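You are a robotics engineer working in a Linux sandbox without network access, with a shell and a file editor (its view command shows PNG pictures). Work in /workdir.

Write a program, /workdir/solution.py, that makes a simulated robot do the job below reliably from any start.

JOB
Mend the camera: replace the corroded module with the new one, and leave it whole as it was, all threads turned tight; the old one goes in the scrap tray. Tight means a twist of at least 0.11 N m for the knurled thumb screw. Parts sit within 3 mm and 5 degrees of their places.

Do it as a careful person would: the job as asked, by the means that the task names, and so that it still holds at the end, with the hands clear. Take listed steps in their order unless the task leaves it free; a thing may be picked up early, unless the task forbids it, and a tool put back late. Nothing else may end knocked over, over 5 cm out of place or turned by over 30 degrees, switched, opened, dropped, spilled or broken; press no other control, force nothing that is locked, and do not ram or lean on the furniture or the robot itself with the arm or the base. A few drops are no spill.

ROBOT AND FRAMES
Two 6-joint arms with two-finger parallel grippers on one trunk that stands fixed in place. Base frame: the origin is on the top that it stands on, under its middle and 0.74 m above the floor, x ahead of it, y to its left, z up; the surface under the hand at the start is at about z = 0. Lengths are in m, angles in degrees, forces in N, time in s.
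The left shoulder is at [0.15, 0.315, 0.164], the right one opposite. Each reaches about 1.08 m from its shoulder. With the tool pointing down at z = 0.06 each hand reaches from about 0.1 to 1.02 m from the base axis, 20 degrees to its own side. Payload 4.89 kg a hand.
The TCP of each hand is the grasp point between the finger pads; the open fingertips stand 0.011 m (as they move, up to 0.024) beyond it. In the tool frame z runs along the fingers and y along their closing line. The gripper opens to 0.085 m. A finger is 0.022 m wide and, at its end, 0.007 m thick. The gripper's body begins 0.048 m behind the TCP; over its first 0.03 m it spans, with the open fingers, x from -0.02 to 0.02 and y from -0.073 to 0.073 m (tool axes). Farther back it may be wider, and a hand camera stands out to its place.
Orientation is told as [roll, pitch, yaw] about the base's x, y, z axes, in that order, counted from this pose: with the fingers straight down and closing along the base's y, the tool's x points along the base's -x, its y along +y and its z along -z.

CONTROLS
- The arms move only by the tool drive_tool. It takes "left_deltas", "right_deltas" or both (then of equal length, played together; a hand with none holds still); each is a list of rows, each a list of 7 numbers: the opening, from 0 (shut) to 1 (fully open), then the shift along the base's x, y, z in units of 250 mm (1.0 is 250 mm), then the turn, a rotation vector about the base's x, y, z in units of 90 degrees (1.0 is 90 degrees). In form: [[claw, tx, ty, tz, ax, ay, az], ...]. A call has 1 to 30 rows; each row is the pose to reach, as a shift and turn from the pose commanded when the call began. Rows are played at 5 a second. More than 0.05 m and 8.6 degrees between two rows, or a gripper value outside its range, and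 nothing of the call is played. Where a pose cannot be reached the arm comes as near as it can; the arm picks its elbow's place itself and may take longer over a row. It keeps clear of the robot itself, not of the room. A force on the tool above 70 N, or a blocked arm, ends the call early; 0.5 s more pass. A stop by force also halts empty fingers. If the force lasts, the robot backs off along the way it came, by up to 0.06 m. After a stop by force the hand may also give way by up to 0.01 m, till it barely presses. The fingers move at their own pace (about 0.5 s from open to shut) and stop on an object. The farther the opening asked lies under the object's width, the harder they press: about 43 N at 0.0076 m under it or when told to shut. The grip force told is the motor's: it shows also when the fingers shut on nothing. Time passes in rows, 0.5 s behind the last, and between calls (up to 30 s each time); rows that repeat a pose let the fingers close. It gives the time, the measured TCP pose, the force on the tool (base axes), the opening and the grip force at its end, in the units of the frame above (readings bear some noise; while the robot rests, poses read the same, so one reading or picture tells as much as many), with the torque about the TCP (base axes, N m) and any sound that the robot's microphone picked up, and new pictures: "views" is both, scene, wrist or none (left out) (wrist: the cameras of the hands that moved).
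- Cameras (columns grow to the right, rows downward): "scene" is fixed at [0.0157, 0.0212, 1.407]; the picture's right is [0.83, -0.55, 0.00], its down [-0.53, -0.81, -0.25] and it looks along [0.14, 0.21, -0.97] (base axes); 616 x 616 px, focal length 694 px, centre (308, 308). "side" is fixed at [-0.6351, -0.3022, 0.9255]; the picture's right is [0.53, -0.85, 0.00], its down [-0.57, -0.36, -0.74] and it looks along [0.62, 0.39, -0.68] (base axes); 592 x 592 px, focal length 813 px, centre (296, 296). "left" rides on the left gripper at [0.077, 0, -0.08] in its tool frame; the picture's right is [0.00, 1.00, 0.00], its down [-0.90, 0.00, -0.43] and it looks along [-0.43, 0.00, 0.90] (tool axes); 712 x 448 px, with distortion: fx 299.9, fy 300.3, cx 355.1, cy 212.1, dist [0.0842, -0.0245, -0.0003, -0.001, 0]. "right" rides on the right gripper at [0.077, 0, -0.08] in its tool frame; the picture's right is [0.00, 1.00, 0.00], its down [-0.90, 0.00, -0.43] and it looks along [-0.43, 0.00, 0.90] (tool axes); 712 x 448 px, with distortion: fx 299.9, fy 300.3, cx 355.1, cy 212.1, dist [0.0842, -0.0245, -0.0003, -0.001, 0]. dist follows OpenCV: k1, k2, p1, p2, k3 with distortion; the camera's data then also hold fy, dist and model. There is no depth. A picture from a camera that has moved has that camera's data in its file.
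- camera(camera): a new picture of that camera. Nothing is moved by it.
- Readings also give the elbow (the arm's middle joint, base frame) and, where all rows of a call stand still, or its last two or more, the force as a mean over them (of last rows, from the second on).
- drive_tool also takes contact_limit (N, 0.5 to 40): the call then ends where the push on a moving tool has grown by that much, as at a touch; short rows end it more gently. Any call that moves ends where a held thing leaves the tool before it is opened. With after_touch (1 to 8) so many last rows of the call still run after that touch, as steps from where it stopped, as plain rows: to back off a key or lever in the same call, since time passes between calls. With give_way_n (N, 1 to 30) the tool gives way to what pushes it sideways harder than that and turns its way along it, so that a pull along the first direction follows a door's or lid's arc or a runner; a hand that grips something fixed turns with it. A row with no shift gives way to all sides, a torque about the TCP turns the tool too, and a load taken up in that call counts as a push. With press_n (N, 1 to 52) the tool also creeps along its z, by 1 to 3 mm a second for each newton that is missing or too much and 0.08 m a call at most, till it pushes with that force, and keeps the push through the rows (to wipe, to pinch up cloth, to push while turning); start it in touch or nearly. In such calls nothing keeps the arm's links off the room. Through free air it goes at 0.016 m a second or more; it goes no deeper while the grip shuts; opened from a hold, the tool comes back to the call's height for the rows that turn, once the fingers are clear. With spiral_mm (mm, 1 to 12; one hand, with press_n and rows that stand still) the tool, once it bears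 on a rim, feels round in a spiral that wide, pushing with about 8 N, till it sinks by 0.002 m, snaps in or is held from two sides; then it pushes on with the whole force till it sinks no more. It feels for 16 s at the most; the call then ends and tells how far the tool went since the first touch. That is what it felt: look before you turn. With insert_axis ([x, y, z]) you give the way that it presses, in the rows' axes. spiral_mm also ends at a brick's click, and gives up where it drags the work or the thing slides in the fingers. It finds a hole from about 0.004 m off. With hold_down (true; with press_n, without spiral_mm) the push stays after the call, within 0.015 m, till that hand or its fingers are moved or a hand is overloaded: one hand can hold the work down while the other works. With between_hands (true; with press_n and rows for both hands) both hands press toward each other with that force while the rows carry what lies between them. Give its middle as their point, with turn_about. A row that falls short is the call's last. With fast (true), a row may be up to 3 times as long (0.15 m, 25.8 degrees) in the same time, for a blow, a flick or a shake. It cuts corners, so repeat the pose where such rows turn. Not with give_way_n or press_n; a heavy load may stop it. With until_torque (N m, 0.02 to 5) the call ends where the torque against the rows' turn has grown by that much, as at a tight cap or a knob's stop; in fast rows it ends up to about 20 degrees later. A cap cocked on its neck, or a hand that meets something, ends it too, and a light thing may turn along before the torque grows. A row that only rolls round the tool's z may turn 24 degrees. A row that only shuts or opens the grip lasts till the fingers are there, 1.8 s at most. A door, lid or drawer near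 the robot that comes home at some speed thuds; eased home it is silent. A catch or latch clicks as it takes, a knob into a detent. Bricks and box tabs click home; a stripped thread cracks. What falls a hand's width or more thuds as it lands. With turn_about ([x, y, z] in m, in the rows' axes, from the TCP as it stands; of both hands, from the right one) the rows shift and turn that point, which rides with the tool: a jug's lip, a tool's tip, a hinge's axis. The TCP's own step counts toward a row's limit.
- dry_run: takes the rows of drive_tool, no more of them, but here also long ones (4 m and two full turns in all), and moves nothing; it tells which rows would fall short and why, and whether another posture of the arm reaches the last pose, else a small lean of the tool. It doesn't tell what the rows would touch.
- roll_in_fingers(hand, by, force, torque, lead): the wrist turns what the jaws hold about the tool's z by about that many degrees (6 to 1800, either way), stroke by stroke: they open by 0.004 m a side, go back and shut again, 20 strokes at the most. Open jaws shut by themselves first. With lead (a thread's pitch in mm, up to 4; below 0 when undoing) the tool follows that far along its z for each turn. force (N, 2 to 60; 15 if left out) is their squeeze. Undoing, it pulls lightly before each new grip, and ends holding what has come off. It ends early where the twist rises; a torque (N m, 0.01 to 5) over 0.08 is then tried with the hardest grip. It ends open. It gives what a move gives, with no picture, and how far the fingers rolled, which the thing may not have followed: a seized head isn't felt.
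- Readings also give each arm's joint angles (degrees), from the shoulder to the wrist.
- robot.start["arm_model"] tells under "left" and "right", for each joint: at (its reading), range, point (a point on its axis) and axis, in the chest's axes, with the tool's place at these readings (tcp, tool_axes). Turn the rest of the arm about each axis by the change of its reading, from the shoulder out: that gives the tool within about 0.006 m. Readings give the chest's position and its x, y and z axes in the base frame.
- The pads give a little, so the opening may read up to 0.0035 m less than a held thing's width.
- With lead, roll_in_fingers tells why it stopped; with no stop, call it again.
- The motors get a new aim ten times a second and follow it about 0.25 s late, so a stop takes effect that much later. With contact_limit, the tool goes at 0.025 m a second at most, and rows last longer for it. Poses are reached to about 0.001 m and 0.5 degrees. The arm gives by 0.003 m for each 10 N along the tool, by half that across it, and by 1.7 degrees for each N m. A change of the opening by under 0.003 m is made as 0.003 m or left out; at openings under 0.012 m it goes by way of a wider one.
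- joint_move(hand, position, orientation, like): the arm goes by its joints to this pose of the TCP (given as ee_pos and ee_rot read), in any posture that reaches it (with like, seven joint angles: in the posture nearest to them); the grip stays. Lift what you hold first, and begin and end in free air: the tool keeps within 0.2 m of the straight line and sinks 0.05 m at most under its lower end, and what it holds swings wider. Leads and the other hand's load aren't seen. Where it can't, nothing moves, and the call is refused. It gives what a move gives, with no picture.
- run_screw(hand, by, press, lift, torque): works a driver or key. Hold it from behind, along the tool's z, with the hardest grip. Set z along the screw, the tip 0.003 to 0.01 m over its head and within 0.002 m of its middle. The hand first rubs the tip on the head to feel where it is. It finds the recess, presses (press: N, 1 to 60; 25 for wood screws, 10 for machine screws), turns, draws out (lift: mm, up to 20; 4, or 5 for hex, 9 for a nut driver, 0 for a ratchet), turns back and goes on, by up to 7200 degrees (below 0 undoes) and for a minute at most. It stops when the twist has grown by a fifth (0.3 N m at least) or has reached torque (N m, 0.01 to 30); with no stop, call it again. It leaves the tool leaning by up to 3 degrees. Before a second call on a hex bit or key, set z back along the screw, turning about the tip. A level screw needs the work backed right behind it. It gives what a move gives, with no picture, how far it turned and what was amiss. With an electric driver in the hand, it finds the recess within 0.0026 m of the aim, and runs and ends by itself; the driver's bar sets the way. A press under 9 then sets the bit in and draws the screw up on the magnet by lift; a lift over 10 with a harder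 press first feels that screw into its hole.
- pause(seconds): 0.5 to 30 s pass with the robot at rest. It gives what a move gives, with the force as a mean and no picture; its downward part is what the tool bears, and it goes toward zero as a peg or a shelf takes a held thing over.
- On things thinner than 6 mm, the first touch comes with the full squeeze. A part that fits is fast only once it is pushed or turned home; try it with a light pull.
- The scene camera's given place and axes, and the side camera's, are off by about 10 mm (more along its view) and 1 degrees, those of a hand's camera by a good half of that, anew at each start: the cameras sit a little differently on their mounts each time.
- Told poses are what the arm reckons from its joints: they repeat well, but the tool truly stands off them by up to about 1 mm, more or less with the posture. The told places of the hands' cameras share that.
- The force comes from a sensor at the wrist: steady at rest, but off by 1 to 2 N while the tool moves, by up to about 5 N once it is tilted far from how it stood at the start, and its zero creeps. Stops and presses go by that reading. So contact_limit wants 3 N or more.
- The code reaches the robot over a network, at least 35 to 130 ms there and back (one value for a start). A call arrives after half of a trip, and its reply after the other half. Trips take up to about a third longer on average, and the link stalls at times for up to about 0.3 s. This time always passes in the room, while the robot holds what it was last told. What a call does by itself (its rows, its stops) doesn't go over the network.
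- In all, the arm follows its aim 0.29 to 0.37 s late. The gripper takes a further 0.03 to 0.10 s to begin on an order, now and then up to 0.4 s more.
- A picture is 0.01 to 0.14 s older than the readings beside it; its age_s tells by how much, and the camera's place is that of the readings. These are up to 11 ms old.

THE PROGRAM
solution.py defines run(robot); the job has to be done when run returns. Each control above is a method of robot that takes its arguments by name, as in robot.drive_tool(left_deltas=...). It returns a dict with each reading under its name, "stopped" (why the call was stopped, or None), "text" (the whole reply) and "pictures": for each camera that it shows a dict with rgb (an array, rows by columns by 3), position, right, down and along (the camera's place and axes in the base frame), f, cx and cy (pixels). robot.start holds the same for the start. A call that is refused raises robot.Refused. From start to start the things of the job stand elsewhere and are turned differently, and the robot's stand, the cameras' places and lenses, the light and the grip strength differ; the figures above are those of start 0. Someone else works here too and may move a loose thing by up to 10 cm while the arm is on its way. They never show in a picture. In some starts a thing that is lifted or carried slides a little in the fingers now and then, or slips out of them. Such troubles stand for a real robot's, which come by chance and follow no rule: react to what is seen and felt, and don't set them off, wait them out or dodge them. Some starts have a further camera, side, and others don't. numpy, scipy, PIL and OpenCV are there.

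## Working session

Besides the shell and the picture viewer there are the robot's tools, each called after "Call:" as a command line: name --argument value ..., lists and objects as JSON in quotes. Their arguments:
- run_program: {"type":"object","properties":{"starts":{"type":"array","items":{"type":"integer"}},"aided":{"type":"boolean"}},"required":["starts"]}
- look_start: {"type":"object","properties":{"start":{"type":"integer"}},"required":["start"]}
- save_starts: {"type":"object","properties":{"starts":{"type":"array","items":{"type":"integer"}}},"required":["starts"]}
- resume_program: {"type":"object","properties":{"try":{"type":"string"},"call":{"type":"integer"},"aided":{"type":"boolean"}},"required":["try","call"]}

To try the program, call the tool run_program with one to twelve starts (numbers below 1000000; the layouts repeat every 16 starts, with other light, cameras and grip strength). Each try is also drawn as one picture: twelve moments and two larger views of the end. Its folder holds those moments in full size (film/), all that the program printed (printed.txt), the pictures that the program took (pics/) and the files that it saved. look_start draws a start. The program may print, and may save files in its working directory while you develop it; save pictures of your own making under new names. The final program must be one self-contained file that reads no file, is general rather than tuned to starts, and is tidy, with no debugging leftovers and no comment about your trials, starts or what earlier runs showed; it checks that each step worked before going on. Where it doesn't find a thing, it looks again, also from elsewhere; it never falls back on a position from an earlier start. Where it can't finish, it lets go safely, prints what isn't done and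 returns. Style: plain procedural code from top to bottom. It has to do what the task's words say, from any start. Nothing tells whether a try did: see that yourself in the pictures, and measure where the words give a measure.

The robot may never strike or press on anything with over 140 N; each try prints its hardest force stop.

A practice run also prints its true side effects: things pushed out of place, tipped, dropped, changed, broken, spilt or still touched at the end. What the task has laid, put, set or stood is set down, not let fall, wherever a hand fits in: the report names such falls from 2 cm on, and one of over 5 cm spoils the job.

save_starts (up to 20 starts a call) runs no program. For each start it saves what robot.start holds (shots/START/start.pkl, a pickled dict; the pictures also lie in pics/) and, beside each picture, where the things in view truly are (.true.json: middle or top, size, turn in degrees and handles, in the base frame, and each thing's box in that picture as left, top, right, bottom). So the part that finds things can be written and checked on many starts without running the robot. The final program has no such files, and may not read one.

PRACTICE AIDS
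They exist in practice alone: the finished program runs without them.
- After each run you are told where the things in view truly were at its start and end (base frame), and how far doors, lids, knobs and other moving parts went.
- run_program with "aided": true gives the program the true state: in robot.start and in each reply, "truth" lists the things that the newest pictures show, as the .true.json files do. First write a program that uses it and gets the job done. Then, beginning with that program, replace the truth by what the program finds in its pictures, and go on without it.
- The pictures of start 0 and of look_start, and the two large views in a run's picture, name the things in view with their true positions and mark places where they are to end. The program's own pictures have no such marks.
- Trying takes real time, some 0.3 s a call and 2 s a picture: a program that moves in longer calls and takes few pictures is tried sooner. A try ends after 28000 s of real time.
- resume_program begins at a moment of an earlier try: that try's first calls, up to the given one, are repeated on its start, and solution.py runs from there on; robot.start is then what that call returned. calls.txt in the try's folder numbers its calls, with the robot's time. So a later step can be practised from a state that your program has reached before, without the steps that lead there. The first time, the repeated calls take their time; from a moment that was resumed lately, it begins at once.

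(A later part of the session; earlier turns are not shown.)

```bash
cd /workdir; sed -n 1,420p dev/p3.py
```

```text
# ---------------------------------------------------------------- moving

STILL, HIGH = (0, 0, 0), 0.41


def play(steps, **options):
    """Drive the working hand by steps (opening, shift, turn). True if it went all the way."""
    hand = S.hand
    rows = [[float(x) for x in (width / OPEN, *np.divide(shift, 0.25), *np.divide(turn, 90))]
            for width, shift, turn in steps]
    S.reply = S.robot.drive_tool(**{hand + '_deltas': rows}, **options)
    whole = not S.reply['stopped'] and 'out of reach' not in S.reply['text']
    S.caution = min(S.caution + 0.004 * ('would meet' in S.reply['text']), 0.008)
    S.width[hand] = steps[-1][0]
    _, shift, turn = steps[-1]
    if whole:
        S.aim[hand] = nudged(S.aim[hand], shift, turn)
    elif "on the row's line" in S.reply['text'] and norm(shift) > 0:
        share = np.clip((measured(hand) - S.aim[hand])[:3, 3] @ shift / norm(shift) ** 2, 0, 1)
        S.aim[hand] = nudged(S.aim[hand], share * shift, share * turn)
    else:
        S.aim[hand] = measured(hand)
    if S.held and opening() < S.held.width - 0.004:
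        name, S.last_seen[S.held.name] = S.held.name, held_pose()
        S.held = None
        raise Trouble('the %s slipped out of the fingers' % name)
    return whole


def opening():
    return S.reply[S.hand + '_gripper_width']


def held_pose():
    return measured(S.hand) @ S.held.in_tool


def force():
    return np.array(S.reply[S.hand + '_force'])


def set_fingers(width):
    play([(width, STILL, STILL)] * 3)


def follow(poses, width=None, **options):
    """Drive through these poses, one to a row."""
    width = S.width[S.hand] if width is None else width
    poses = list(poses) + [poses[-1]]
    while poses:
        steps = []
        while poses and len(steps) < 30 and (not steps or norm(steps[-1][2]) < 110):
            steps.append((width, *difference(S.aim[S.hand], poses.pop(0))))
        if not play(steps, **options):
            return False
    return True


def straight(T, step=0.02, **options):
    start = S.aim[S.hand]
    shift, turn = difference(start, T)
    count = int(max(norm(shift) / step, norm(turn) / 6)) + 1
    return follow([nudged(start, shift * k / count, turn * k / count) for k in range(1, count + 1)], **options)


def shift_by(shift, step=0.02, **options):
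    return straight(nudged(S.aim[S.hand], shift), step, **options)


def resync():
    """Take out half of what the hand, hanging free, stands off from its aim."""
    shift, turn = difference(S.aim[S.hand], measured(S.hand))
    S.aim[S.hand] = nudged(S.aim[S.hand], shift / 2, turn / 2)


def go(T, width=None):
    """Bring the working hand to T by a clear way."""
    hand = S.hand
    width = S.width[hand] if width is None else width
    end = inverse(hand, T)
    if end is None:
        raise Trouble('a pose is out of the reach of the %s arm' % hand)
    resync()
    load = carried(S.held.name, S.held.in_tool) if S.held else ()
    stops = route(hand, joints_now(hand), end, S.held.width if S.held else max(width, opening()), load)
    for start, stop in zip(stops, stops[1:]):
        way, poses = [forward(hand, joints)[0] for joints in between(hand, start, stop)], [S.aim[hand]]
        for this, ahead in zip(way, way[1:] + [None]):
            if ahead is None or not close(poses[-1], ahead, 0.036, 7):
                poses.append(this)
        if not follow(poses[1:], width):
            raise Trouble('the %s arm was held up on its way' % hand)
        resync()


def take_over(hand):
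    """Make this the working hand; the other one gets out of its way."""
    if hand != S.hand:
        go(forward(S.hand, S.parked[S.hand])[0])
        S.hand = hand
    if hand not in S.mount:
        survey_board()
    move_board(S.boards[hand])


def perch(hand, heading):
    return pose(S.base[hand] * (1, 1, 0) + apply(pose(yaw=heading), (0.35, 0, HIGH)), heading) @ FINGERS_DOWN


def plan_parking(hand):
    """A pose high up in which this arm leaves the board to the other one."""
    column = balls_along(S.things['board'][:3, 3], S.things['board'][:3, 3] + 0.6 * UP, 0.05)
    places = [perch(hand, heading) for heading in range(0, 360, 20)]
    options = []
    for cost, T in [(0, measured(hand))] + [(3 - 2 * norm(T[:3, 3] - S.base[other(hand)]), T) for T in places]:
        joints = inverse(hand, T)
        if joints is not None:
            room = [apart(balls, column) for balls in arm_balls(hand, joints, OPEN)[2:]]
            options.append((cost - 20 * (min(min(room), 0.2) + min(room[-1], 0.2)), [(T, OPEN, ())], joints))
    joints = choose(options, hands=[hand])[1]
    return joints_now(hand) if joints is None else joints


# ---------------------------------------------------------------- looking

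LYING = [pose((0, 0, 0.015), pitch=90), pose((0, 0, 0.015), pitch=90) @ pose(yaw=90)]
RESTS = {name: LYING + [pose((0, 0, 0.021))] for name in MODULES}
RESTS['shroud'] = [np.eye(4), pose((0, 0, 0.025), pitch=90)]
SURE = 0.55


def photo(camera=None):
    camera = camera or S.hand
    return view_of(S.robot.camera(camera=camera)['pictures'][camera], camera)


def look_at(point, distance, yaw=None, unlike=()):
    """A picture of this point, from another side than those pictures. None if no hand can get there.

    With a yaw, it is taken by the working hand from about that side.
    """
    sight_line = [balls_along((0.077, 0, -0.08), (0.012, 0, distance - 0.05), 0.008)]
    options = []
    for turn in range(0, 360, 15):
        for pitch, roll in ((0, 0), (20, 0), (-20, 0), (0, 20), (0, -20), (40, 0), (-40, 0)):
            T = backed(pose(point, turn, pitch, roll) @ FINGERS_DOWN, distance)
            cost = (abs(pitch) + abs(roll)) / 40 + (0 if yaw is None else abs(wrapped(turn - yaw)) / 25)
            cost += sum(max(3 - 14 * norm(apply(T, sight_line[0][0, :3]) - view.told[:3, 3]), 0) for view in unlike)
            options.append((cost, [(T, OPEN, sight_line)], T))
    hand, T = choose(options, ('cover', 'shroud', 'tray'), [S.hand] + [other(S.hand)] * (yaw is None), 30)
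    if T is None:
        return None
    if hand != S.hand:
        take_over(hand)
    go(T, OPEN)
    return photo()


def move_board(T):
    """Put the board at T, with all that belongs to it."""
    for name in [name for name in SEATS if seated(name)]:
        S.things[name] = T @ inv(S.things['board']) @ S.things[name]
    for name in ('table', 'wall', 'fittings', 'unseen', 'board'):
        if name in S.things:
            S.things[name] = T


def assembly():
    """The names and the solids of the board and of the parts that sit on it."""
    names = ['board'] + [name for name in SEATS if seated(name)]
    return names, [s for name in names for s in placed(MODELS[name], inv(S.things['board']) @ S.things[name])]


def survey_board():
    """Measure the board and how the working hand's camera sits, from high up and then from nearby."""
    views = []
    for distance, yaws in ((0.34, (0, 120, 240)), (0.15, (270, 180, 90, 0))):
        for k, yaw in enumerate(yaws):
            point = apply(S.things['board'], (SCREWS[k % 2], 0, 0.02))
            views.append(look_at(point, distance, yaw_of(S.things['board']) + yaw))
        views = [view for view in views if view is not None]
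        names, solids = assembly()
        backs, guesses = [], []
        for view in views:
            back = backdrop(view, names)
            _, T = climb([back], solids, S.things['board'], UPRIGHT, 0.004 if S.hand in S.mount else 0.016, 6)
            if likeness(back, solids, T) > SURE:
                backs.append(back)
                guesses.append(T)
        T, share = refine(backs, solids, S.things['board'], FLAT, guesses) if len(backs) > 1 else (None, 0)
        if share < 0.4:
            S.mount.pop(S.hand, None)
            raise Trouble('the camera on its board could not be made out')
        move_board(T)
        if 'unseen' in S.things:
            survey_table(views)
    S.boards[S.hand] = S.things['board']
    for view in views:
        update_map(backdrop(view))


def facing(views, T):
    """T or T turned end for end, whichever suits the fittings beside the board."""
    backs = [backdrop(view, ('fittings',)) for view in views]
    return max((T, T @ pose(yaw=180)), key=lambda T: sum(gain(back, MODELS['fittings'], T) for back in backs))


def survey_table(views):
    """Find the leaflet behind the board, the tray and the new module, as far as these pictures show them."""
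    move_board(facing(views, S.things['board']))
    backs, solids = [backdrop(view, ('leaflet',)) for view in views], MODELS['leaflet']
    starts = [S.things['board'] @ pose((x, y, 0), turn)
              for x in (-0.15, 0, 0.15) for y in (0.25, 0.35) for turn in (-20, 0, 20)]
    best, T = max((climb(backs, solids, T, FLAT, 0.04, 5) for T in starts), key=lambda result: result[0])
    beside = [T @ pose(apply(pose(yaw=turn), (0.02, 0, 0))) for turn in range(0, 360, 90)]
    if best > 5000 and all(sum(gain(back, solids, T) for back in backs) < best - 300 for T in beside):
        S.things['leaflet'] = T
        del S.things['unseen']
    for name in ('tray', 'new module'):
        found = [entry for view in views for entry in sightings(name, backdrop(view, (name,)), SURE)]
        if found:
            S.things[name] = max(found, key=lambda entry: entry[0])[1]


def board_guesses():
    """Where the board may be: by the pictures of the start, then by looking round with each hand."""
    solids = MODELS['board'] + placed(MODELS['cover'], pose((0, 0, SEATS['cover'])))
    for attempt in range(9):
        S.things = {'stand': np.eye(4)}
        if attempt == 0:
            views = S.first_views
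        else:
            S.hand = list(SIDES)[attempt % 2]
            heading = -SIDES[S.hand] * 40 * (attempt // 2)
            go(perch(S.hand, heading), OPEN)
            views = [photo(), photo('scene')]
        found = [entry for view in views for entry in detect(backdrop(view), solids, [np.eye(4)], range(0, 180, 30))]
        if found and max(entry[0] for entry in found) > SURE:
            yield facing(views, max(found, key=lambda entry: entry[0])[1])


def find_bench():
    for hand in SIDES:
        S.hand = hand
        shift_by(max(HIGH - S.aim[hand][2, 3], 0) * UP, 0.035)
        S.parked[hand] = joints_now(hand)
    for T in board_guesses():
        S.things.update({name: T for name in ('table', 'wall', 'board', 'fittings', 'unseen')})
        S.things.update({name: seat(name) for name in SEATS if name != 'new module'})
        S.hands = sorted(SIDES, key=lambda hand: norm(S.base[hand] - T[:3, 3]))
        S.hand, S.map_centre, S.map = S.hands[0], T[:3, 3], np.zeros(MAP_SIDE ** 2, int)
        try:
            survey_board()
        except Trouble as trouble:
            print('Looking again:', trouble)
            continue
        near, far = S.hands
        S.parked[near] = joints_now(near)
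        S.parked[far] = plan_parking(far)
        S.parked[near] = plan_parking(near)
        if np.abs(S.parked[far] - joints_now(far)).max() > 3:
            S.hand = far
            take_over(near)
        return
    raise Trouble('the camera was not found')


def fitted(name, back, T, step):
    """The likeness and the pose of a thing that is roughly at T."""
    free = FLAT[:2] if name in ROUND and abs(T[2, 2]) > 0.99 else FLAT
    _, T = climb([back], MODELS[name], T, free, step)
    T, _ = refine([back], MODELS[name], T, free)
    return likeness(back, MODELS[name], T), T


def sightings(name, back, least):
    """Where this picture shows the thing resting on the table, with at least that likeness, as (likeness, pose)."""
    turns = [0] if name == 'ring' else range(0, 360 if name in RESTS else 180, 20)
    room = surroundings(S.hand, (name, 'table', 'unseen'))
    found = [fitted(name, back, T, 0.002) for like, T in
             detect(back, MODELS[name], RESTS.get(name, [np.eye(4)]), turns) if like > least - 0.15]
    return [(like, T) for like, T in found
            if like > least and distances(room, np.array([[*T[:2, 3], 0.006, 0]])).min() > -0.003]


def resting(name, T, place, turns):
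    """Poses of the thing as it is at T, but level, standing on this place and turned by these angles."""
    upward = T[2, :3] * (np.abs(T[2, :3]) == np.abs(T[2, :3]).max())
    if name in ROUND:
        upward = T[2, :3] * ((0, 0, 1) if abs(T[2, 2]) > 0.7 else (1, 1, 0))
    tilt = np.cross(T[:3, :3] @ upward / norm(upward), UP)
    level = nudged(T, -T[:3, 3], np.degrees(np.arcsin(norm(tilt))) * tilt / max(norm(tilt), 1e-9))
    level[2, 3] -= corners_of(name, level)[:, 2].min()
    return [pose(place, turn) @ level for turn in turns]


def levelled(name, T):
    return resting(name, T, T[:3, 3] * (1, 1, 0), [0])[0]


def note(name, T):
    """Note that the thing is at T. Of the ways round that look alike, it is taken to have turned the least."""
    before = S.things.get(name, S.last_seen.get(name, T))
    alike = [T @ pose(yaw=turn) for turn in range(0, 360, 2 if name in ROUND else 180)]
    S.things[name] = min(alike, key=lambda T: norm(difference(before, T)[1]))


def sight(name, view):
    """Note where this picture shows the thing: where it is expected, or else anywhere. True if it does."""
    back = backdrop(view, (name,))
    like, T = fitted(name, back, S.things[name], 0.003)
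    if like < SURE + 0.1:
        like, T = max([(like, T)] + sightings(name, back, SURE + 0.1), key=lambda entry: entry[0])
    if like < SURE:
        return False
    note(name, T)
    update_map(backdrop(view))
    return True


def lose(name):
    if name in S.things:
        S.last_seen[name] = S.things.pop(name)


def attitudes(name):
    """Ways in which a thing may have come to lie."""
    if name in ('cover', 'tray'):
        return [pose(yaw=turn) for turn in range(0, 180, 15)]
    return [pose(yaw=turn, pitch=tilt) @ pose(yaw=spin) for tilt in (0, 30, 60, 90, 120)
            for turn in range(0, 360 if tilt else 1, 30) for spin in range(0, 1 if name in ROUND else 180, 45)]


def borne(name, T):
    """True if a thing at T would neither float nor stick in another one. The base has a well at its middle."""
    corners, room = corners_of(name, T), surroundings(S.hand, ('unseen',))
    gap = (distances(room, np.c_[corners, np.zeros(len(corners))]).min(1) + room.berths).min()
    return -0.006 < gap < 0.014 or norm((T - seat('cover'))[:2, 3]) < 0.035 and 0.02 < T[2, 3] < 0.08


def right_way_round(name, backs, solids, T):
    """Tell the ends of a round part apart: the shroud's by their widths, the ring's by the lamps on its top."""
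    ways = [judged(backs, solids, T @ pose(pitch=turn)) for turn in (0, 180)]
    if name == 'shroud':
        return max(ways, key=lambda entry: entry[0])
    lamps, vote = disc(None, 26, 0, 0, edge='rim').edge, 0
    for back in backs:
        to_camera = inv(eye(back.view)) @ T
        toward = inv(to_camera)[2, 3] / norm(to_camera[:3, 3])
        spots = pixels(back.view, apply(to_camera, lamps + 0.005 * np.sign(toward) * UP))
        columns, rows = np.clip(np.round(spots), 0, np.array(back.known.shape[::-1]) - 1).astype(int).T
        green = back.view.suits[COLOURS.index('green'), rows, columns].astype(float)
        vote += toward ** 3 * ((0.8 - green) * back.known[rows, columns]).mean()
    return ways[int(vote < 0)]


def locate(name, views, point):
    """How surely, and where, these pictures show a thing that lies anyhow near this point."""
    backs = [backdrop(view) for view in views]
    for back in backs:
        back.usual[~back.known], back.known = 0.6, ~back.hidden
    coloured = np.vstack([s.points for s in MODELS[name] if s.colour])
    middle = pose((coloured.min(0) + coloured.max(0)) / 2)
    solids = placed(MODELS[name], inv(middle))
    found = [fit_freely(backs, solids, [nudged(T, place) for T in attitudes(name)])
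             for place in gathered(backs, solids, point)]
    if name in SEATS and norm((seat(name)[:3, 3] - point)[:2]) < 0.1:
        found += [judged(backs, solids, seat(name) @ middle), fit_freely(backs, solids, [seat(name) @ middle])]
    if name in ROUND:
        found = [right_way_round(name, backs, solids, T) for _, T in found]
    found = [(sure, T @ inv(middle)) for sure, T in found]
    return max([(sure, T) for sure, T in found if borne(name, T)], key=lambda entry: entry[0], default=(0, None))


def examine(name, point):
    """Look at this place from three sides, and note how the thing lies there. True if it is there."""
    for _ in range(2):
        point, views = np.array([*point[:2], 0.03]), []
        for _ in range(3):
            views += filter(None, [look_at(point, 0.13, unlike=views)])
        sure, T = locate(name, views, point) if len(views) > 1 else (0, None)
        if sure < SURE - 0.15 or norm((T[:3, 3] - point)[:2]) < 0.05:
            break
        point = T[:3, 3]
    if sure < SURE:
        return False
    rests = [levelled(name, T)]
    if name in SEATS:
        turn = yaw_of(inv(seat(name)) @ T)
        rests.append(seat(name) @ pose(yaw=turn if name in ROUND else 180 * round(turn / 180)))
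    note(name, next((rest for rest in rests if close(rest, T, 0.0025, 6 if name in MODULES else 2.5)), T))
    return True


def search(name):
    """Look for a thing: where it was last, where the scene camera suggests, then all over the table."""
    lose(name)
    last = S.last_seen.get(name, S.things['board'])[:3, 3] * (1, 1, 0)
    if name in S.last_seen and examine(name, last):
        return
    hints = [T[:3, 3] for _, T in sightings(name, backdrop(photo('scene')), SURE)]
    grid = [apply(S.things['board'], (x, y, 0))
            for x in np.arange(-0.48, 0.5, 0.16) for y in np.arange(-0.21, 0.4, 0.16)]
    for point in hints + sorted(grid, key=lambda point: norm(point - last)):
        view = look_at(point, 0.24)
        found = [] if view is None else sightings(name, backdrop(view), SURE - 0.2)
        like, T = max(found, key=lambda entry: entry[0], default=(0, None))
        if found and examine(name, T[:3, 3]):
            return
        if like > SURE + 0.2:
            return note(name, T)
    raise Trouble('the %s was not found' % name)


def look_again(name):
    """Make sure of where a thing is, by a look from nearby."""
    before = S.things.get(name)
    view = None if before is None else look_at(before[:3, 3], 0.17)
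```

```bash
cd /workdir; sed -n 420,1016p dev/p3.py
```

```text
    view = None if before is None else look_at(before[:3, 3], 0.17)
    if before is None or (view is not None and not (sight(name, view) and close(before, S.things[name], 0.02, 30))):
        search(name)


# ---------------------------------------------------------------- the thumb screws

HEAD, HEAD_HEIGHT, PITCH, THREAD = 0.016, 0.0695, 0.0007, 6.3 * 360
LOOSE, FIRM = HEAD + 0.011, HEAD - 0.009
TIGHT = 0.17


def swing_round(point):
    """A hand that can turn a screw at this point, and the widest run of poses for it, anticlockwise."""
    for least in (11, 5):
        for hand in S.hands:
            room, runs, before = surroundings(hand, ('cover',)), [[]], None
            for yaw in range(0, 720, 12):
                T = pose(point, yaw) @ FINGERS_DOWN
                if crowding(room, hand, T, LOOSE) == np.inf:
                    runs.append([])
                    continue
                wrist = inverse(hand, T)[5]
                if runs[-1] and abs(wrist - before) > 20:
                    runs.append([])
                runs[-1].append(T)
                before = wrist
            run = max(runs, key=len)
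            if len(run) >= least:
                spare = max(len(run) - 25, 0)
                return hand, run[spare // 2:][:25]
    raise Trouble('a thumb screw is out of reach')


def reach_screw(x):
    """Put the open fingers round this screw's head. Gives the poses between which the hand may turn."""
    point = apply(S.things['board'], (x, 0, HEAD_HEIGHT + PITCH * min(S.undone[x], THREAD) / 360))
    take_over(swing_round(point)[0])
    point[:2] = apply(S.things['board'], (x, 0, 0))[:2]
    hand, run = swing_round(point)
    _, entry = choose([(0, [(backed(T, 0.055), LOOSE, ())], k) for k, T in enumerate(run)], hands=[hand])
    if entry is None or hand != S.hand:
        raise Trouble('a thumb screw is out of reach')
    go(backed(run[entry], 0.055), LOOSE)
    if not (straight(backed(run[entry], 0.025)) and straight(run[entry], 0.004, contact_limit=8)):
        raise Trouble('the fingers do not fit round a thumb screw')
    return SimpleNamespace(x=x, first=run[0], span=12 * (len(run) - 1), at=12 * entry)


def roll(screw, to, width, rise=0, **options):
    """Turn the hand about the screw to this angle within its run. True if it got there."""
    start, by = S.aim[S.hand], to - screw.at
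    shift = screw.first[:3, 3] - start[:3, 3]
    shift[2] = HEAD_HEIGHT + PITCH * np.clip(S.undone[screw.x] + by * (width == FIRM), 0, THREAD) / 360 + rise - start[2, 3]
    count = int(abs(by) / 23.5) + 1
    steps = [(width, STILL, STILL)] * 2 + [(width, shift * k / count, UP * by * k / count) for k in range(1, count + 1)]
    whole = play(steps, **options)
    now = to if whole else screw.at + by / 2 + wrapped(yaw_of(S.aim[S.hand]) - yaw_of(start) - by / 2)
    if width == FIRM:
        if abs(opening() - HEAD) > 0.003:
            raise Trouble('the fingers missed a thumb screw')
        S.undone[screw.x] += now - screw.at
    screw.at = now
    return whole


def leave_screw():
    set_fingers(LOOSE)
    shift_by(0.055 * UP)


def feel_screw(screw):
    """Pinch the head from two sides, which tells more exactly than pictures where the board is."""
    for at in (screw.at, 0 if screw.at > screw.span / 2 else screw.span):
        at = screw.at + np.clip(at - screw.at, -90, 90)
        if not (roll(screw, at, LOOSE) and roll(screw, at, FIRM)):
            raise Trouble('the hand is held up at a thumb screw')
        tool = measured(S.hand)
        screw.first = nudged(screw.first, tool[:3, 1] * (tool[:3, 1] @ (tool - screw.first)[:3, 3]) * (1, 1, 0))
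    S.felt[S.hand, screw.x] = screw.first[:3, 3] * (1, 1, 0)
    first, second = (S.felt.get((S.hand, x)) for x in SCREWS)
    board = S.things['board']
    if first is not None and second is not None:
        board = pose(yaw=np.degrees(np.arctan2(*(second - first)[1::-1])))
    S.boards[S.hand] = nudged(board, S.felt[S.hand, screw.x] - apply(board, (screw.x, 0, 0)))
    move_board(S.boards[S.hand])


def undo_screw(x):
    """Turn a thumb screw off its thread, and leave it hanging in the cover."""
    screw = reach_screw(x)
    if not S.undone[x]:
        feel_screw(screw)
    for extra in range(0, 1801, 360):
        while S.undone[x] < THREAD + extra:
            if not (roll(screw, 0, LOOSE) and roll(screw, screw.span, FIRM)):
                raise Trouble('a thumb screw does not turn')
        low = S.aim[S.hand]
        free = shift_by(0.004 * UP, 0.001, contact_limit=6) and abs(opening() - HEAD) < 0.003
        straight(low)
        if free:
            S.undone[x] = THREAD
            return leave_screw()
    raise Trouble('a thumb screw does not come off')


def twist():
    return S.reply[S.hand + '_torque'][2]


def twist_home(screw):
    """Turn a screw on in small steps till it is tight. False if it turns easily."""
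    roll(screw, min(screw.span, max(screw.at, 130)), LOOSE)
    idle = []
    for _ in range(3):
        set_fingers(LOOSE)
        idle.append(twist())
    readings = [0, 0]
    while screw.at > 5 and (len(readings) < 14 or np.mean(readings[-4:]) > 0.04):
        roll(screw, screw.at - (5 if readings[-1] < TIGHT - 0.04 else 2), FIRM)
        readings.append(twist() - np.mean(idle))
        if min(readings[-2:]) >= TIGHT:
            print('Thumb screw tightened to %.2f N m.' % readings[-1])
            return True
    return False


def tighten_screw(x):
    screw = reach_screw(x)
    for _ in range(60):
        if not roll(screw, screw.span, LOOSE):
            raise Trouble('the hand is held up at a thumb screw')
        if not roll(screw, 0, FIRM, -0.0005, until_torque=0.07) and S.undone[x] < THREAD / 3 and twist_home(screw):
            S.undone[x] = 0
            return leave_screw()
        if S.undone[x] < -900:
            break
    S.undone[x] = THREAD
    raise Trouble('a thumb screw does not take its thread')


# ---------------------------------------------------------------- the parts

ROUND_GRIPS = {'cover': (0.058, 0.011), 'shroud': (0.050, 0.011), 'ring': (0.038, 0.002)}
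CARRY, HOVER, GIVE = 0.082, 0.06, 0.0003
PECKS = np.array([STILL] + [apply(pose(yaw=turn), (0.0012 * k, 0, 0)) for k in (1, 2) for turn in range(0, 360, 60 // k)])


def grips(name):
    """Ways to hold a part: its lean from the part's axis, the tool in the part's frame, the width, a cost."""
    found = []

    def add(yaw, across, along, lean, width, cost, twist=0):
        frame = pose(yaw=yaw) @ pose((across, 0, along), pitch=lean) @ pose(yaw=twist)
        for side in (0, 180):
            tool = backed(frame @ pose(yaw=side) @ FINGERS_DOWN, fingertips(width))
            found.append(SimpleNamespace(lean=lean, tool=tool, width=width, cost=cost))

    if name in ROUND_GRIPS:
        width, height = ROUND_GRIPS[name]
        for yaw in range(0, 360, 15):
            crosswise = 1.5 * abs(np.sin(np.radians(yaw))) * (name == 'cover')  # the camera would see little of it
            add(yaw, 0, height + 0.003 * (yaw >= 180), 0, width, 2 * (yaw >= 180) + crosswise)
            for lean in (20,) if name == 'cover' else (20, 45, 135):
                sine = np.sin(np.radians(lean))
                along = height + 0.011 * sine if lean < 90 else {'shroud': 0.004, 'ring': 0}[name]
                add(yaw, -0.007 * sine, along, lean, width, 3)
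        return found
    for yaw in range(0, 360, 90):
        for lean in (0, 7, 14, 35, 40, 45, 50, 55, 65, 75, 90, 105, 120, 135):
            across = np.interp(lean, (0, 15, 30, 45, 60, 90, 135), (0, -4, -4, -5, -7, -9, -5)) / 1000
            along = np.interp(lean, (0, 30, 45, 60, 90, 135), (-8, -4.5, -2.5, -1, -5, -6)) / 1000
            add(yaw, across, along, lean, 0.030, min(lean / 7, 1.5) if lean < 15 else 0.7 + abs(lean - 45) / 100)
        add(yaw, 0, -0.004, 0, 0.030, 3)
    for yaw in range(0, 360, 15):
        for lean in (30, 45, 60, 75, 90):
            sine = np.sin(np.radians(lean))
            add(yaw, -0.004 * sine, 0.0045 + 0.011 * sine, lean, 0.013, 1.4)
        add(yaw, -0.005, 0, 90, 0.042, 2.2, twist=90)
    return found


GRIPS = {name: grips(name) for name in SEATS}


def open_for(width):
    return width + (0.016 if width > 0.045 else 0.011)


def raised(name, T):
    """The part at T, lifted to where it is carried."""
    return nudged(T, max(CARRY - corners_of(name, T)[:, 2].min(), 0.01) * UP)


def steady(name, T):
    """True if a part at T sits in its seat or rests flat on the table."""
    return close(T, seat(name), 0.003, 181) and T[2, 2] > 0.999 or close(T, levelled(name, T), 0.001, 1)


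def way_options(name, start, goals, to_seat):
    """Options for taking a part from start, from above, to one of the goals (cost, pose)."""
    options, lifted = [], raised(name, start)
    goals = [(cost, goal, raised(name, goal)) for cost, goal in goals]
    for grip in GRIPS[name]:
        tool, cant = start @ grip.tool, abs((start @ grip.tool)[2, 1])
        if tool[2, 2] > -0.4 or cant > (0.6 if grip.width == 0.030 else 0.95) or to_seat and grip.lean > 15:
            continue
        cant += 3 * sum(close(tool, failed, 0.012, 20) for failed in S.bad_grips)
        wide, load = open_for(grip.width), carried(name, inv(grip.tool))
        taking = [(tool, wide, ()), (backed(tool, HOVER), wide, ()), (lifted @ grip.tool, grip.width, load)]
        for cost, goal, above in goals:
            leaving = [(goal @ grip.tool, grip.width + 0.008, ()), (above @ grip.tool, grip.width, load),
                       (backed(goal @ grip.tool, HOVER), grip.width + 0.008, ())]
            if to_seat and name in MODULES:
                leaving.append((nudged(goal, -0.016 * UP) @ grip.tool, None, ()))
            if leaving[0][0][2, 2] < -0.4:
                options.append((cost + grip.cost + cant, taking + leaving, (grip, goal)))
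    return options


def seat_goals(name):
    turns = [0] if name == 'cover' else range(0, 360, 30 if name in ROUND else 180)
    return [(0.5 * (turn > 0) * (name in ROUND), seat(name) @ pose(yaw=turn)) for turn in turns]


def tray_goals(start):
    """The old module set on the tray's floor the way it stands or lies now."""
    middle = S.things['tray'][:3, 3] + 0.004 * UP
    return [(0, T) for T in resting('old module', start, middle, range(0, 360, 30))]


def free_places(name, T, turns):
    """Goals (cost, pose) on bare table for a part that is now at T."""
    bare = cv2.distanceTransform((S.map > 0).reshape(MAP_SIDE, -1).astype(np.uint8), cv2.DIST_L2, 5) * MAP_CELL
    cells = np.arange(MAP_SIDE ** 2).reshape(MAP_SIDE, -1)[::4, ::4].ravel()
    points = map_points()[cells[bare.ravel()[cells] > 0.03]]
    room = surroundings(S.hand, (name, 'table', 'unseen'))
    shunned = [(apply(S.things['board'], (x, 0, 0)), 0.11) for x in (-0.12, 0.12)]
    shunned += [(S.things[key][:3, 3], reach) for key, reach in (('new module', 0.2), ('tray', 0.15))
                if key in S.things and key != name and not seated(key)]
    shunned += [(S.base[hand] * (1, 1, 0), 0.26) for hand in SIDES] + [(place, 0.1) for place in S.bad_places]
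    costs = 8 * norm(points - T[:3, 3], axis=1)
    for centre, reach in shunned:
        costs += 40 * np.maximum(reach - norm(points - centre, axis=1), 0)
    goals = []
    for shape in resting(name, T, STILL, turns):
        outline = corners_of(name, shape)[::5 if name in ROUND_GRIPS else 3] * (1, 1, 0)
        all_points = (points[:, None] + outline).reshape(-1, 3)
        index = np.clip(np.round((all_points - S.map_centre)[:, :2] / MAP_CELL).astype(int) + MAP_SIDE // 2, 0, MAP_SIDE - 1)
        spare = bare[index[:, 0], index[:, 1]].reshape(len(points), -1).min(1)
        total = costs + (60 * np.maximum(0.06 - spare, 0) if name in MODULES else 40 * np.maximum(0.03 - spare, 0))
        taken = []
        for k in np.argsort(total):
            balls = np.c_[points[k] + outline + 0.01 * UP, np.zeros(len(outline))]
            if spare[k] > 0.012 and all(norm(points[k] - place) > 0.05 for place in taken) \
                    and distances(room, np.vstack([balls, [*points[k], 0]])).min() > 0.018:
                taken.append(points[k])
                goals.append((total[k], nudged(shape, points[k])))
                if len(taken) == 6:
                    break
    return sorted(goals, key=lambda goal: goal[0])


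def plan(name, where):
    """The hand, the grip and the goal for bringing a part to the 'seat', the 'tray' or the 'table', or a 'stage'.

    A part goes into its seat with the fingers pointing down, and onto the table upright. Where it can't from the
    way it lies, the goal is a stage from which it can, or failing that, one from which it can be stood up.
    """
    start = S.things[name]
    upright = pose(start[:3, 3], yaw_of(start))
    lying = start if start[2, 2] > -0.7 else start @ pose(pitch=90)
    for hands in [[hand] for hand in S.hands] if where == 'seat' else [S.hands]:
        if where == 'seat':
            goals, rests = seat_goals(name), [upright, lying, None]
        elif where == 'table':
            turns = (0, 45, -45, 90, -90) if start[2, 2] > 0.9 else range(0, 360, 30)
            goals, rests = free_places(name, upright, turns), [lying, None]
        else:
            goals, rests = tray_goals(start), [upright, None]
        target = where
        for rest in rests:
            to_seat = target == 'seat'
            if steady(name, start) or not to_seat:
                options = way_options(name, start, goals, to_seat)
                hand, found = choose(options, (name,), S.hands if rest is None else hands)
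                if found:
                    return (hand, *found, target)
            if rest is not None:
                stages = (stage for stage in free_places(name, rest, range(0, 360, 30))
                          if choose(way_options(name, stage[1], goals, to_seat), (name,), hands, 1)[1])
                goals, target = list(islice(stages, 24)), 'stage'
    raise Trouble('there is no room to move the %s' % name)


def pick(name, grip):
    """Take a part from the pose above it, and lift it."""
    start, from_seat = S.things[name], seated(name)
    tool, plugged = start @ grip.tool, name in MODULES and from_seat
    lose(name)
    S.bad_grips.append(tool)
    straight(backed(tool, 0.022))
    if not straight(tool, 0.003, contact_limit=6) and not close(measured(S.hand), tool, 0.003, 3):
        raise Trouble('the fingers came down on something at the %s' % name)
    set_fingers(max(grip.width - 0.009, 0))
    if abs(opening() - grip.width) > 0.003:
        raise Trouble('the fingers missed the %s' % name)
    S.bad_grips.pop()
    in_tool = inv(measured(S.hand)) @ start
    in_tool[1, 3] = inv(grip.tool)[1, 3]
    if name in MODULES:
        in_tool[:3, :3] = grip.tool[:3, :3].T
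    S.held = SimpleNamespace(name=name, width=opening(), in_tool=in_tool, from_seat=from_seat)
    if not shift_by((0.026 if plugged else 0.014) * UP, 0.002, **({} if plugged else {'contact_limit': 15})) \
            or force()[2] < -12:
        straight(tool, 0.004)
        S.held, S.things[name] = None, start
        if name == 'cover' and from_seat:
            S.undone = {x: THREAD - 360 for x in SCREWS}
        raise Trouble('the %s is stuck' % name)
    if not straight(raised(name, start) @ grip.tool):
        raise Trouble('the hand was held up while lifting the %s' % name)


def check_hold(view, finely):
    """See how the held part sits in the fingers. Go by that if it has slid, or if it is wanted finely.

    A part that comes from its seat is known to sit true, and so shows how far the camera errs.
    """
    held = S.held
    if held.name in MODULES:
        return
    back = backdrop(view, (held.name,))
    back.known = ~back.hidden
    back.view = SimpleNamespace(**{**vars(view), 'told': inv(measured(S.hand)) @ view.told})
    free = (0, 1, 2, 4, 5) if held.name == 'cover' else (0, 1, 2, 4)
    fits = [refine([back], MODELS[held.name], held.in_tool, free)]
    fits += [refine([back], MODELS[held.name], nudged(held.in_tool, (0, 0, out), (0, pitch, 0)), free, None, (12, 6, 3, 2))
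             for out, pitch in ((0, 0), (0, 10), (0, -10), (-0.006, 0), (0.006, 0), (0.012, 0), (0.018, 0))]
    T, share = max(fits, key=lambda fit: fit[1] - 0.05 * (not close(fit[0], held.in_tool, 0.003, 4)))
    if share < 0.7:
        return
    if held.from_seat and close(T, held.in_tool, 0.003, 2.5):
        S.camera_errs[S.hand, held.name] = difference(T, held.in_tool)
    T = nudged(T, *S.camera_errs.get((S.hand, held.name), (STILL, STILL)))
    T[1, 3] = held.in_tool[1, 3]
    if finely or not close(T, held.in_tool, 0.003, 4):
        held.in_tool = T


def carry_to(goals):
    """Carry the held part to above the best of these goals (cost, pose). Gives that goal."""
    held = S.held
    grip, load = inv(held.in_tool), carried(held.name, held.in_tool)
    _, goal = choose([(cost, [(goal @ grip, held.width + 0.008, ()), (raised(held.name, goal) @ grip, held.width, load)],
                       goal) for cost, goal in goals], hands=[S.hand])
    if goal is None:
        raise Trouble('there is no room to put down the %s as it is held' % held.name)
    go(raised(held.name, goal) @ grip)
    return goal


def height_over(goal):
    return held_pose()[2, 3] - goal[2, 3]


def let_go():
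    held, S.last_seen[S.held.name] = S.held, held_pose()
    S.held = None
    set_fingers(held.width + 0.008)


def draw_back():
    straight(backed(S.aim[S.hand], HOVER))


def lower(goal, free_above):
    """Lower the held part toward the goal till it bears on something. Gives its height over the goal."""
    if height_over(goal) < free_above or shift_by((free_above - height_over(goal)) * UP, 0.005, contact_limit=6):
        shift_by(-(height_over(goal) + 0.008) * UP, 0.002, contact_limit=4)
    return height_over(goal)


def set_down(goal):
    """Lower the held part onto the table or into the tray, and let go."""
    name = S.held.name
    if lower(goal, 0.018) > 0.018:
        S.bad_places.append(goal[:3, 3])
        raise Trouble('something is in the way under the %s' % name)
    let_go()
    draw_back()
    S.things[name] = nudged(goal, (S.last_seen[name] - goal)[:3, 3] * (1, 1, 0))


def ease_in(goal, free_above, idle):
    """Lower the held part as far as it goes with a light push, giving way where it is pushed aside."""
    height = lower(goal, free_above)
    for _ in range(4):
        if height < 0.002:
            break
        aside = (force() - idle) * (1, 1, 0)
        shift_by(aside * min(GIVE, 0.001 / max(norm(aside), 0.1)) * (norm(aside) > 1.5))
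        shift_by(-(height + 0.003) * UP, 0.002, contact_limit=8)
        before, height = height, height_over(goal)
        if before - height < 0.0007:
            break
    return height


def plug_in(goal, idle):
    """Push the held module down step by step, giving way sideways, and ease off. Gives its height over the goal."""
    for _ in range(25):
        load, height = force() - idle, height_over(goal)
        if 'snap' in S.reply['text'] or height < -0.001 or load[2] > (31 if height > 0.0048 else 45):
            break
        shift_by(load * (1, 1, 0) * GIVE / 3 - 0.0013 * UP)
    height = height_over(goal)
    shift_by(max((force() - idle)[2] - 4, 0) * GIVE * UP)
    return height


def is_fast(goal, idle):
    """Try the held module with a light pull."""
    for _ in range(8):
        pull = (idle - force())[2]
        if height_over(goal) > 0.0025:
            break
        if pull > 2.5:
            return True
        shift_by((min(pull + 15, 4) - pull) * GIVE * UP)
    return False


def press_cover():
    """Press the cover home with the open fingertips. True if they find it flat on the base."""
    for push in (8, 16):
        shift_by(-0.014 * UP, 0.001, contact_limit=push)
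        if apply(measured(S.hand), (0, 0, fingertips(opening())))[2] < SEATS['cover'] + 0.008 + 0.002:
            return True
    return False


def put_in_seat(goal):
    """Lower the held part into its seat, trying round about if it catches, and let go."""
    name, aim, idle = S.held.name, S.aim[S.hand], force()
    mouth = 0.0055 if name == 'cover' else 0.002
    for k, peck in enumerate(1.5 * PECKS[:7] if name in MODULES else PECKS):
        if k:
            shift_by(0.003 * UP)
            straight(nudged(aim, peck + (S.aim[S.hand] - aim)[2, 3] * UP))
        height = ease_in(goal, 0.1 if k else 0.022 if name == 'ring' else 0.015, idle)
        if name in MODULES and height < 0.0075:
            height = plug_in(goal, idle)
        if height < mouth:
            break
    if height > mouth or (name in MODULES and not is_fast(goal, idle)):
        if name in MODULES:  # its plug, which is hard to see, may stand crosswise
            S.held.in_tool = S.held.in_tool @ pose(yaw=90)
        raise Trouble('the %s does not go into its seat' % name)
    let_go()
    if name == 'cover' and not press_cover():
        raise Trouble('the cover does not lie flat on the base')
    draw_back()
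    S.things[name] = goal


def in_tray():
    """True if the old module lies in the tray."""
    corners = corners_of('old module', inv(S.things['tray']) @ S.things['old module'])
    return (np.abs(corners[:, :2]) < (0.066, 0.051)).all() and corners[:, 2].min() < 0.01


def shift_part(name, grip, goal, target):
    """Take the part from the pose above it, bring it to the goal, and see that it is there."""
    pick(name, grip)
    if target == 'seat' and name == 'cover':
        check_hold(photo(), True)
    carry_to([(0, goal)])
    view, before = photo(), held_pose()
    check_hold(view, target == 'seat' and name in ROUND)
    if target == 'tray':
        if not sight('tray', view):
            lose('tray')
            raise Trouble('the tray is not where it was')
        if norm((S.things['tray'] - goal)[:2, 3]) > 0.01:
            goal = carry_to(tray_goals(goal))
    if not close(before, held_pose(), 0.0002, 0.2):
        carry_to([(0, goal)])
    (put_in_seat if target == 'seat' else set_down)(goal)
    back = backdrop(photo(), (name,))
    back.known = ~back.hidden
    like, T = fitted(name, back, S.things[name], 0.002)
    if like < SURE - 0.1 or not close(T, S.things[name], 0.004 if target == 'seat' else 0.01, 15):
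        lose(name)
        if not examine(name, T[:3, 3]):
            S.things[name] = S.last_seen[name]


def bring(name, where):
    """Bring a part to its 'seat', into the 'tray' or onto the 'table'."""
    for _ in range(8):
        if where == 'tray':
            look_again('tray')
        if not seated(name):
            look_again(name)
        if where == 'tray' and in_tray():
            return
        if name == 'cover' and seated(name):
            for x in [x for x in SCREWS if S.undone[x] < THREAD]:
                undo_screw(x)
        hand, grip, goal, target = plan(name, where)
        known = hand in S.mount
        take_over(hand)
        if not known:
            continue
        start = S.things[name]
        go(backed(start @ grip.tool, HOVER), open_for(grip.width))
        if steady(name, start) and not seated(name):
            if not sight(name, photo()):
                lose(name)
            if name not in S.things or not close(start, S.things[name], 0.008, 10):
                continue
        shift_part(name, grip, goal, target)
        if target == where and (seated(name) if where == 'seat' else where == 'table' or in_tray()):
            return
    raise Trouble('the %s could not be brought to the %s' % (name, where))


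def recover():
    """After a mishap: lay down what the hand holds, and lift the hand clear."""
    for _ in range(3):
        try:
            if S.held:
                name, T = S.held.name, held_pose()
                shift_by((raised(name, T) - T)[2, 3] * UP)
                check_hold(photo(), False)
                goals = [goal for rest in (T, S.last_seen[name])
                         for goal in free_places(name, nudged(rest, (T - rest)[:3, 3]), range(0, 360, 30))]
                set_down(carry_to(goals))
        except Trouble as trouble:
            print('Mishap:', trouble)
    if S.held:
        name, S.last_seen[S.held.name], S.held = S.held.name, held_pose(), None
        shift_by(-(corners_of(name, S.last_seen[name])[:, 2].min() + 0.01) * UP, 0.004, contact_limit=4)
    set_fingers(min(max(opening() + 0.008, S.width[S.hand]), OPEN))
    shift_by(max(0.15 - S.aim[S.hand][2, 3], 0) * UP)


# ---------------------------------------------------------------- the job

def begin(robot):
    S.robot, S.reply, S.random = robot, robot.start, np.random.default_rng(0)
    chest = np.array(S.reply['chest axes']).T
    S.base = {hand: S.reply['chest position'] + chest @ S.reply['arm_model'][hand]['point'][0] for hand in SIDES}
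    S.aim = {hand: measured(hand) for hand in SIDES}
    S.width = {hand: OPEN for hand in SIDES}
    S.things, S.last_seen, S.camera_errs, S.mount, S.parked = {'stand': np.eye(4)}, {}, {}, {}, {}
    S.hand, S.held, S.bad_places, S.caution, S.boards, S.felt = 'left', None, [], 0, {}, {}
    S.undone, S.bad_grips = {x: 0 for x in SCREWS}, []
    S.first_views = [view_of(picture, camera) for camera, picture in S.reply['pictures'].items()]


def attempt(action, *arguments):
    """Do a step, with a few more tries after a mishap."""
    S.caution = 0
    for tries_left in range(5, -1, -1):
        try:
            return action(*arguments)
        except Trouble as trouble:
            print('Mishap:', trouble)
            recover()
            if not tries_left:
                raise


def job():
    steps = [('find the camera', find_bench)]
    steps += [('find the %s' % name, look_again, name) for name in ('new module', 'tray')]
    steps += [('undo a thumb screw', undo_screw, x) for x in SCREWS]
    steps += [('take off the %s' % name, bring, name, 'table') for name in ('cover', 'shroud', 'ring')]
    steps += [('scrap the old module', bring, 'old module', 'tray')]
    steps += [('fit the %s' % name, bring, name, 'seat') for name in ('new module', 'ring', 'shroud', 'cover')]
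    steps += [('tighten a thumb screw', tighten_screw, x) for x in SCREWS[::-1]]
    return steps


def run(robot):
    begin(robot)
    steps = job()
    while steps:
        try:
            attempt(*steps[0][1:])
        except (Trouble, robot.Refused) as trouble:
            print('Stopped: %s. Not done: %s.' % (trouble, '; '.join(step[0] for step in steps)))
            return
        print('Done:', steps.pop(0)[0])
    print('The camera is mended.')
```

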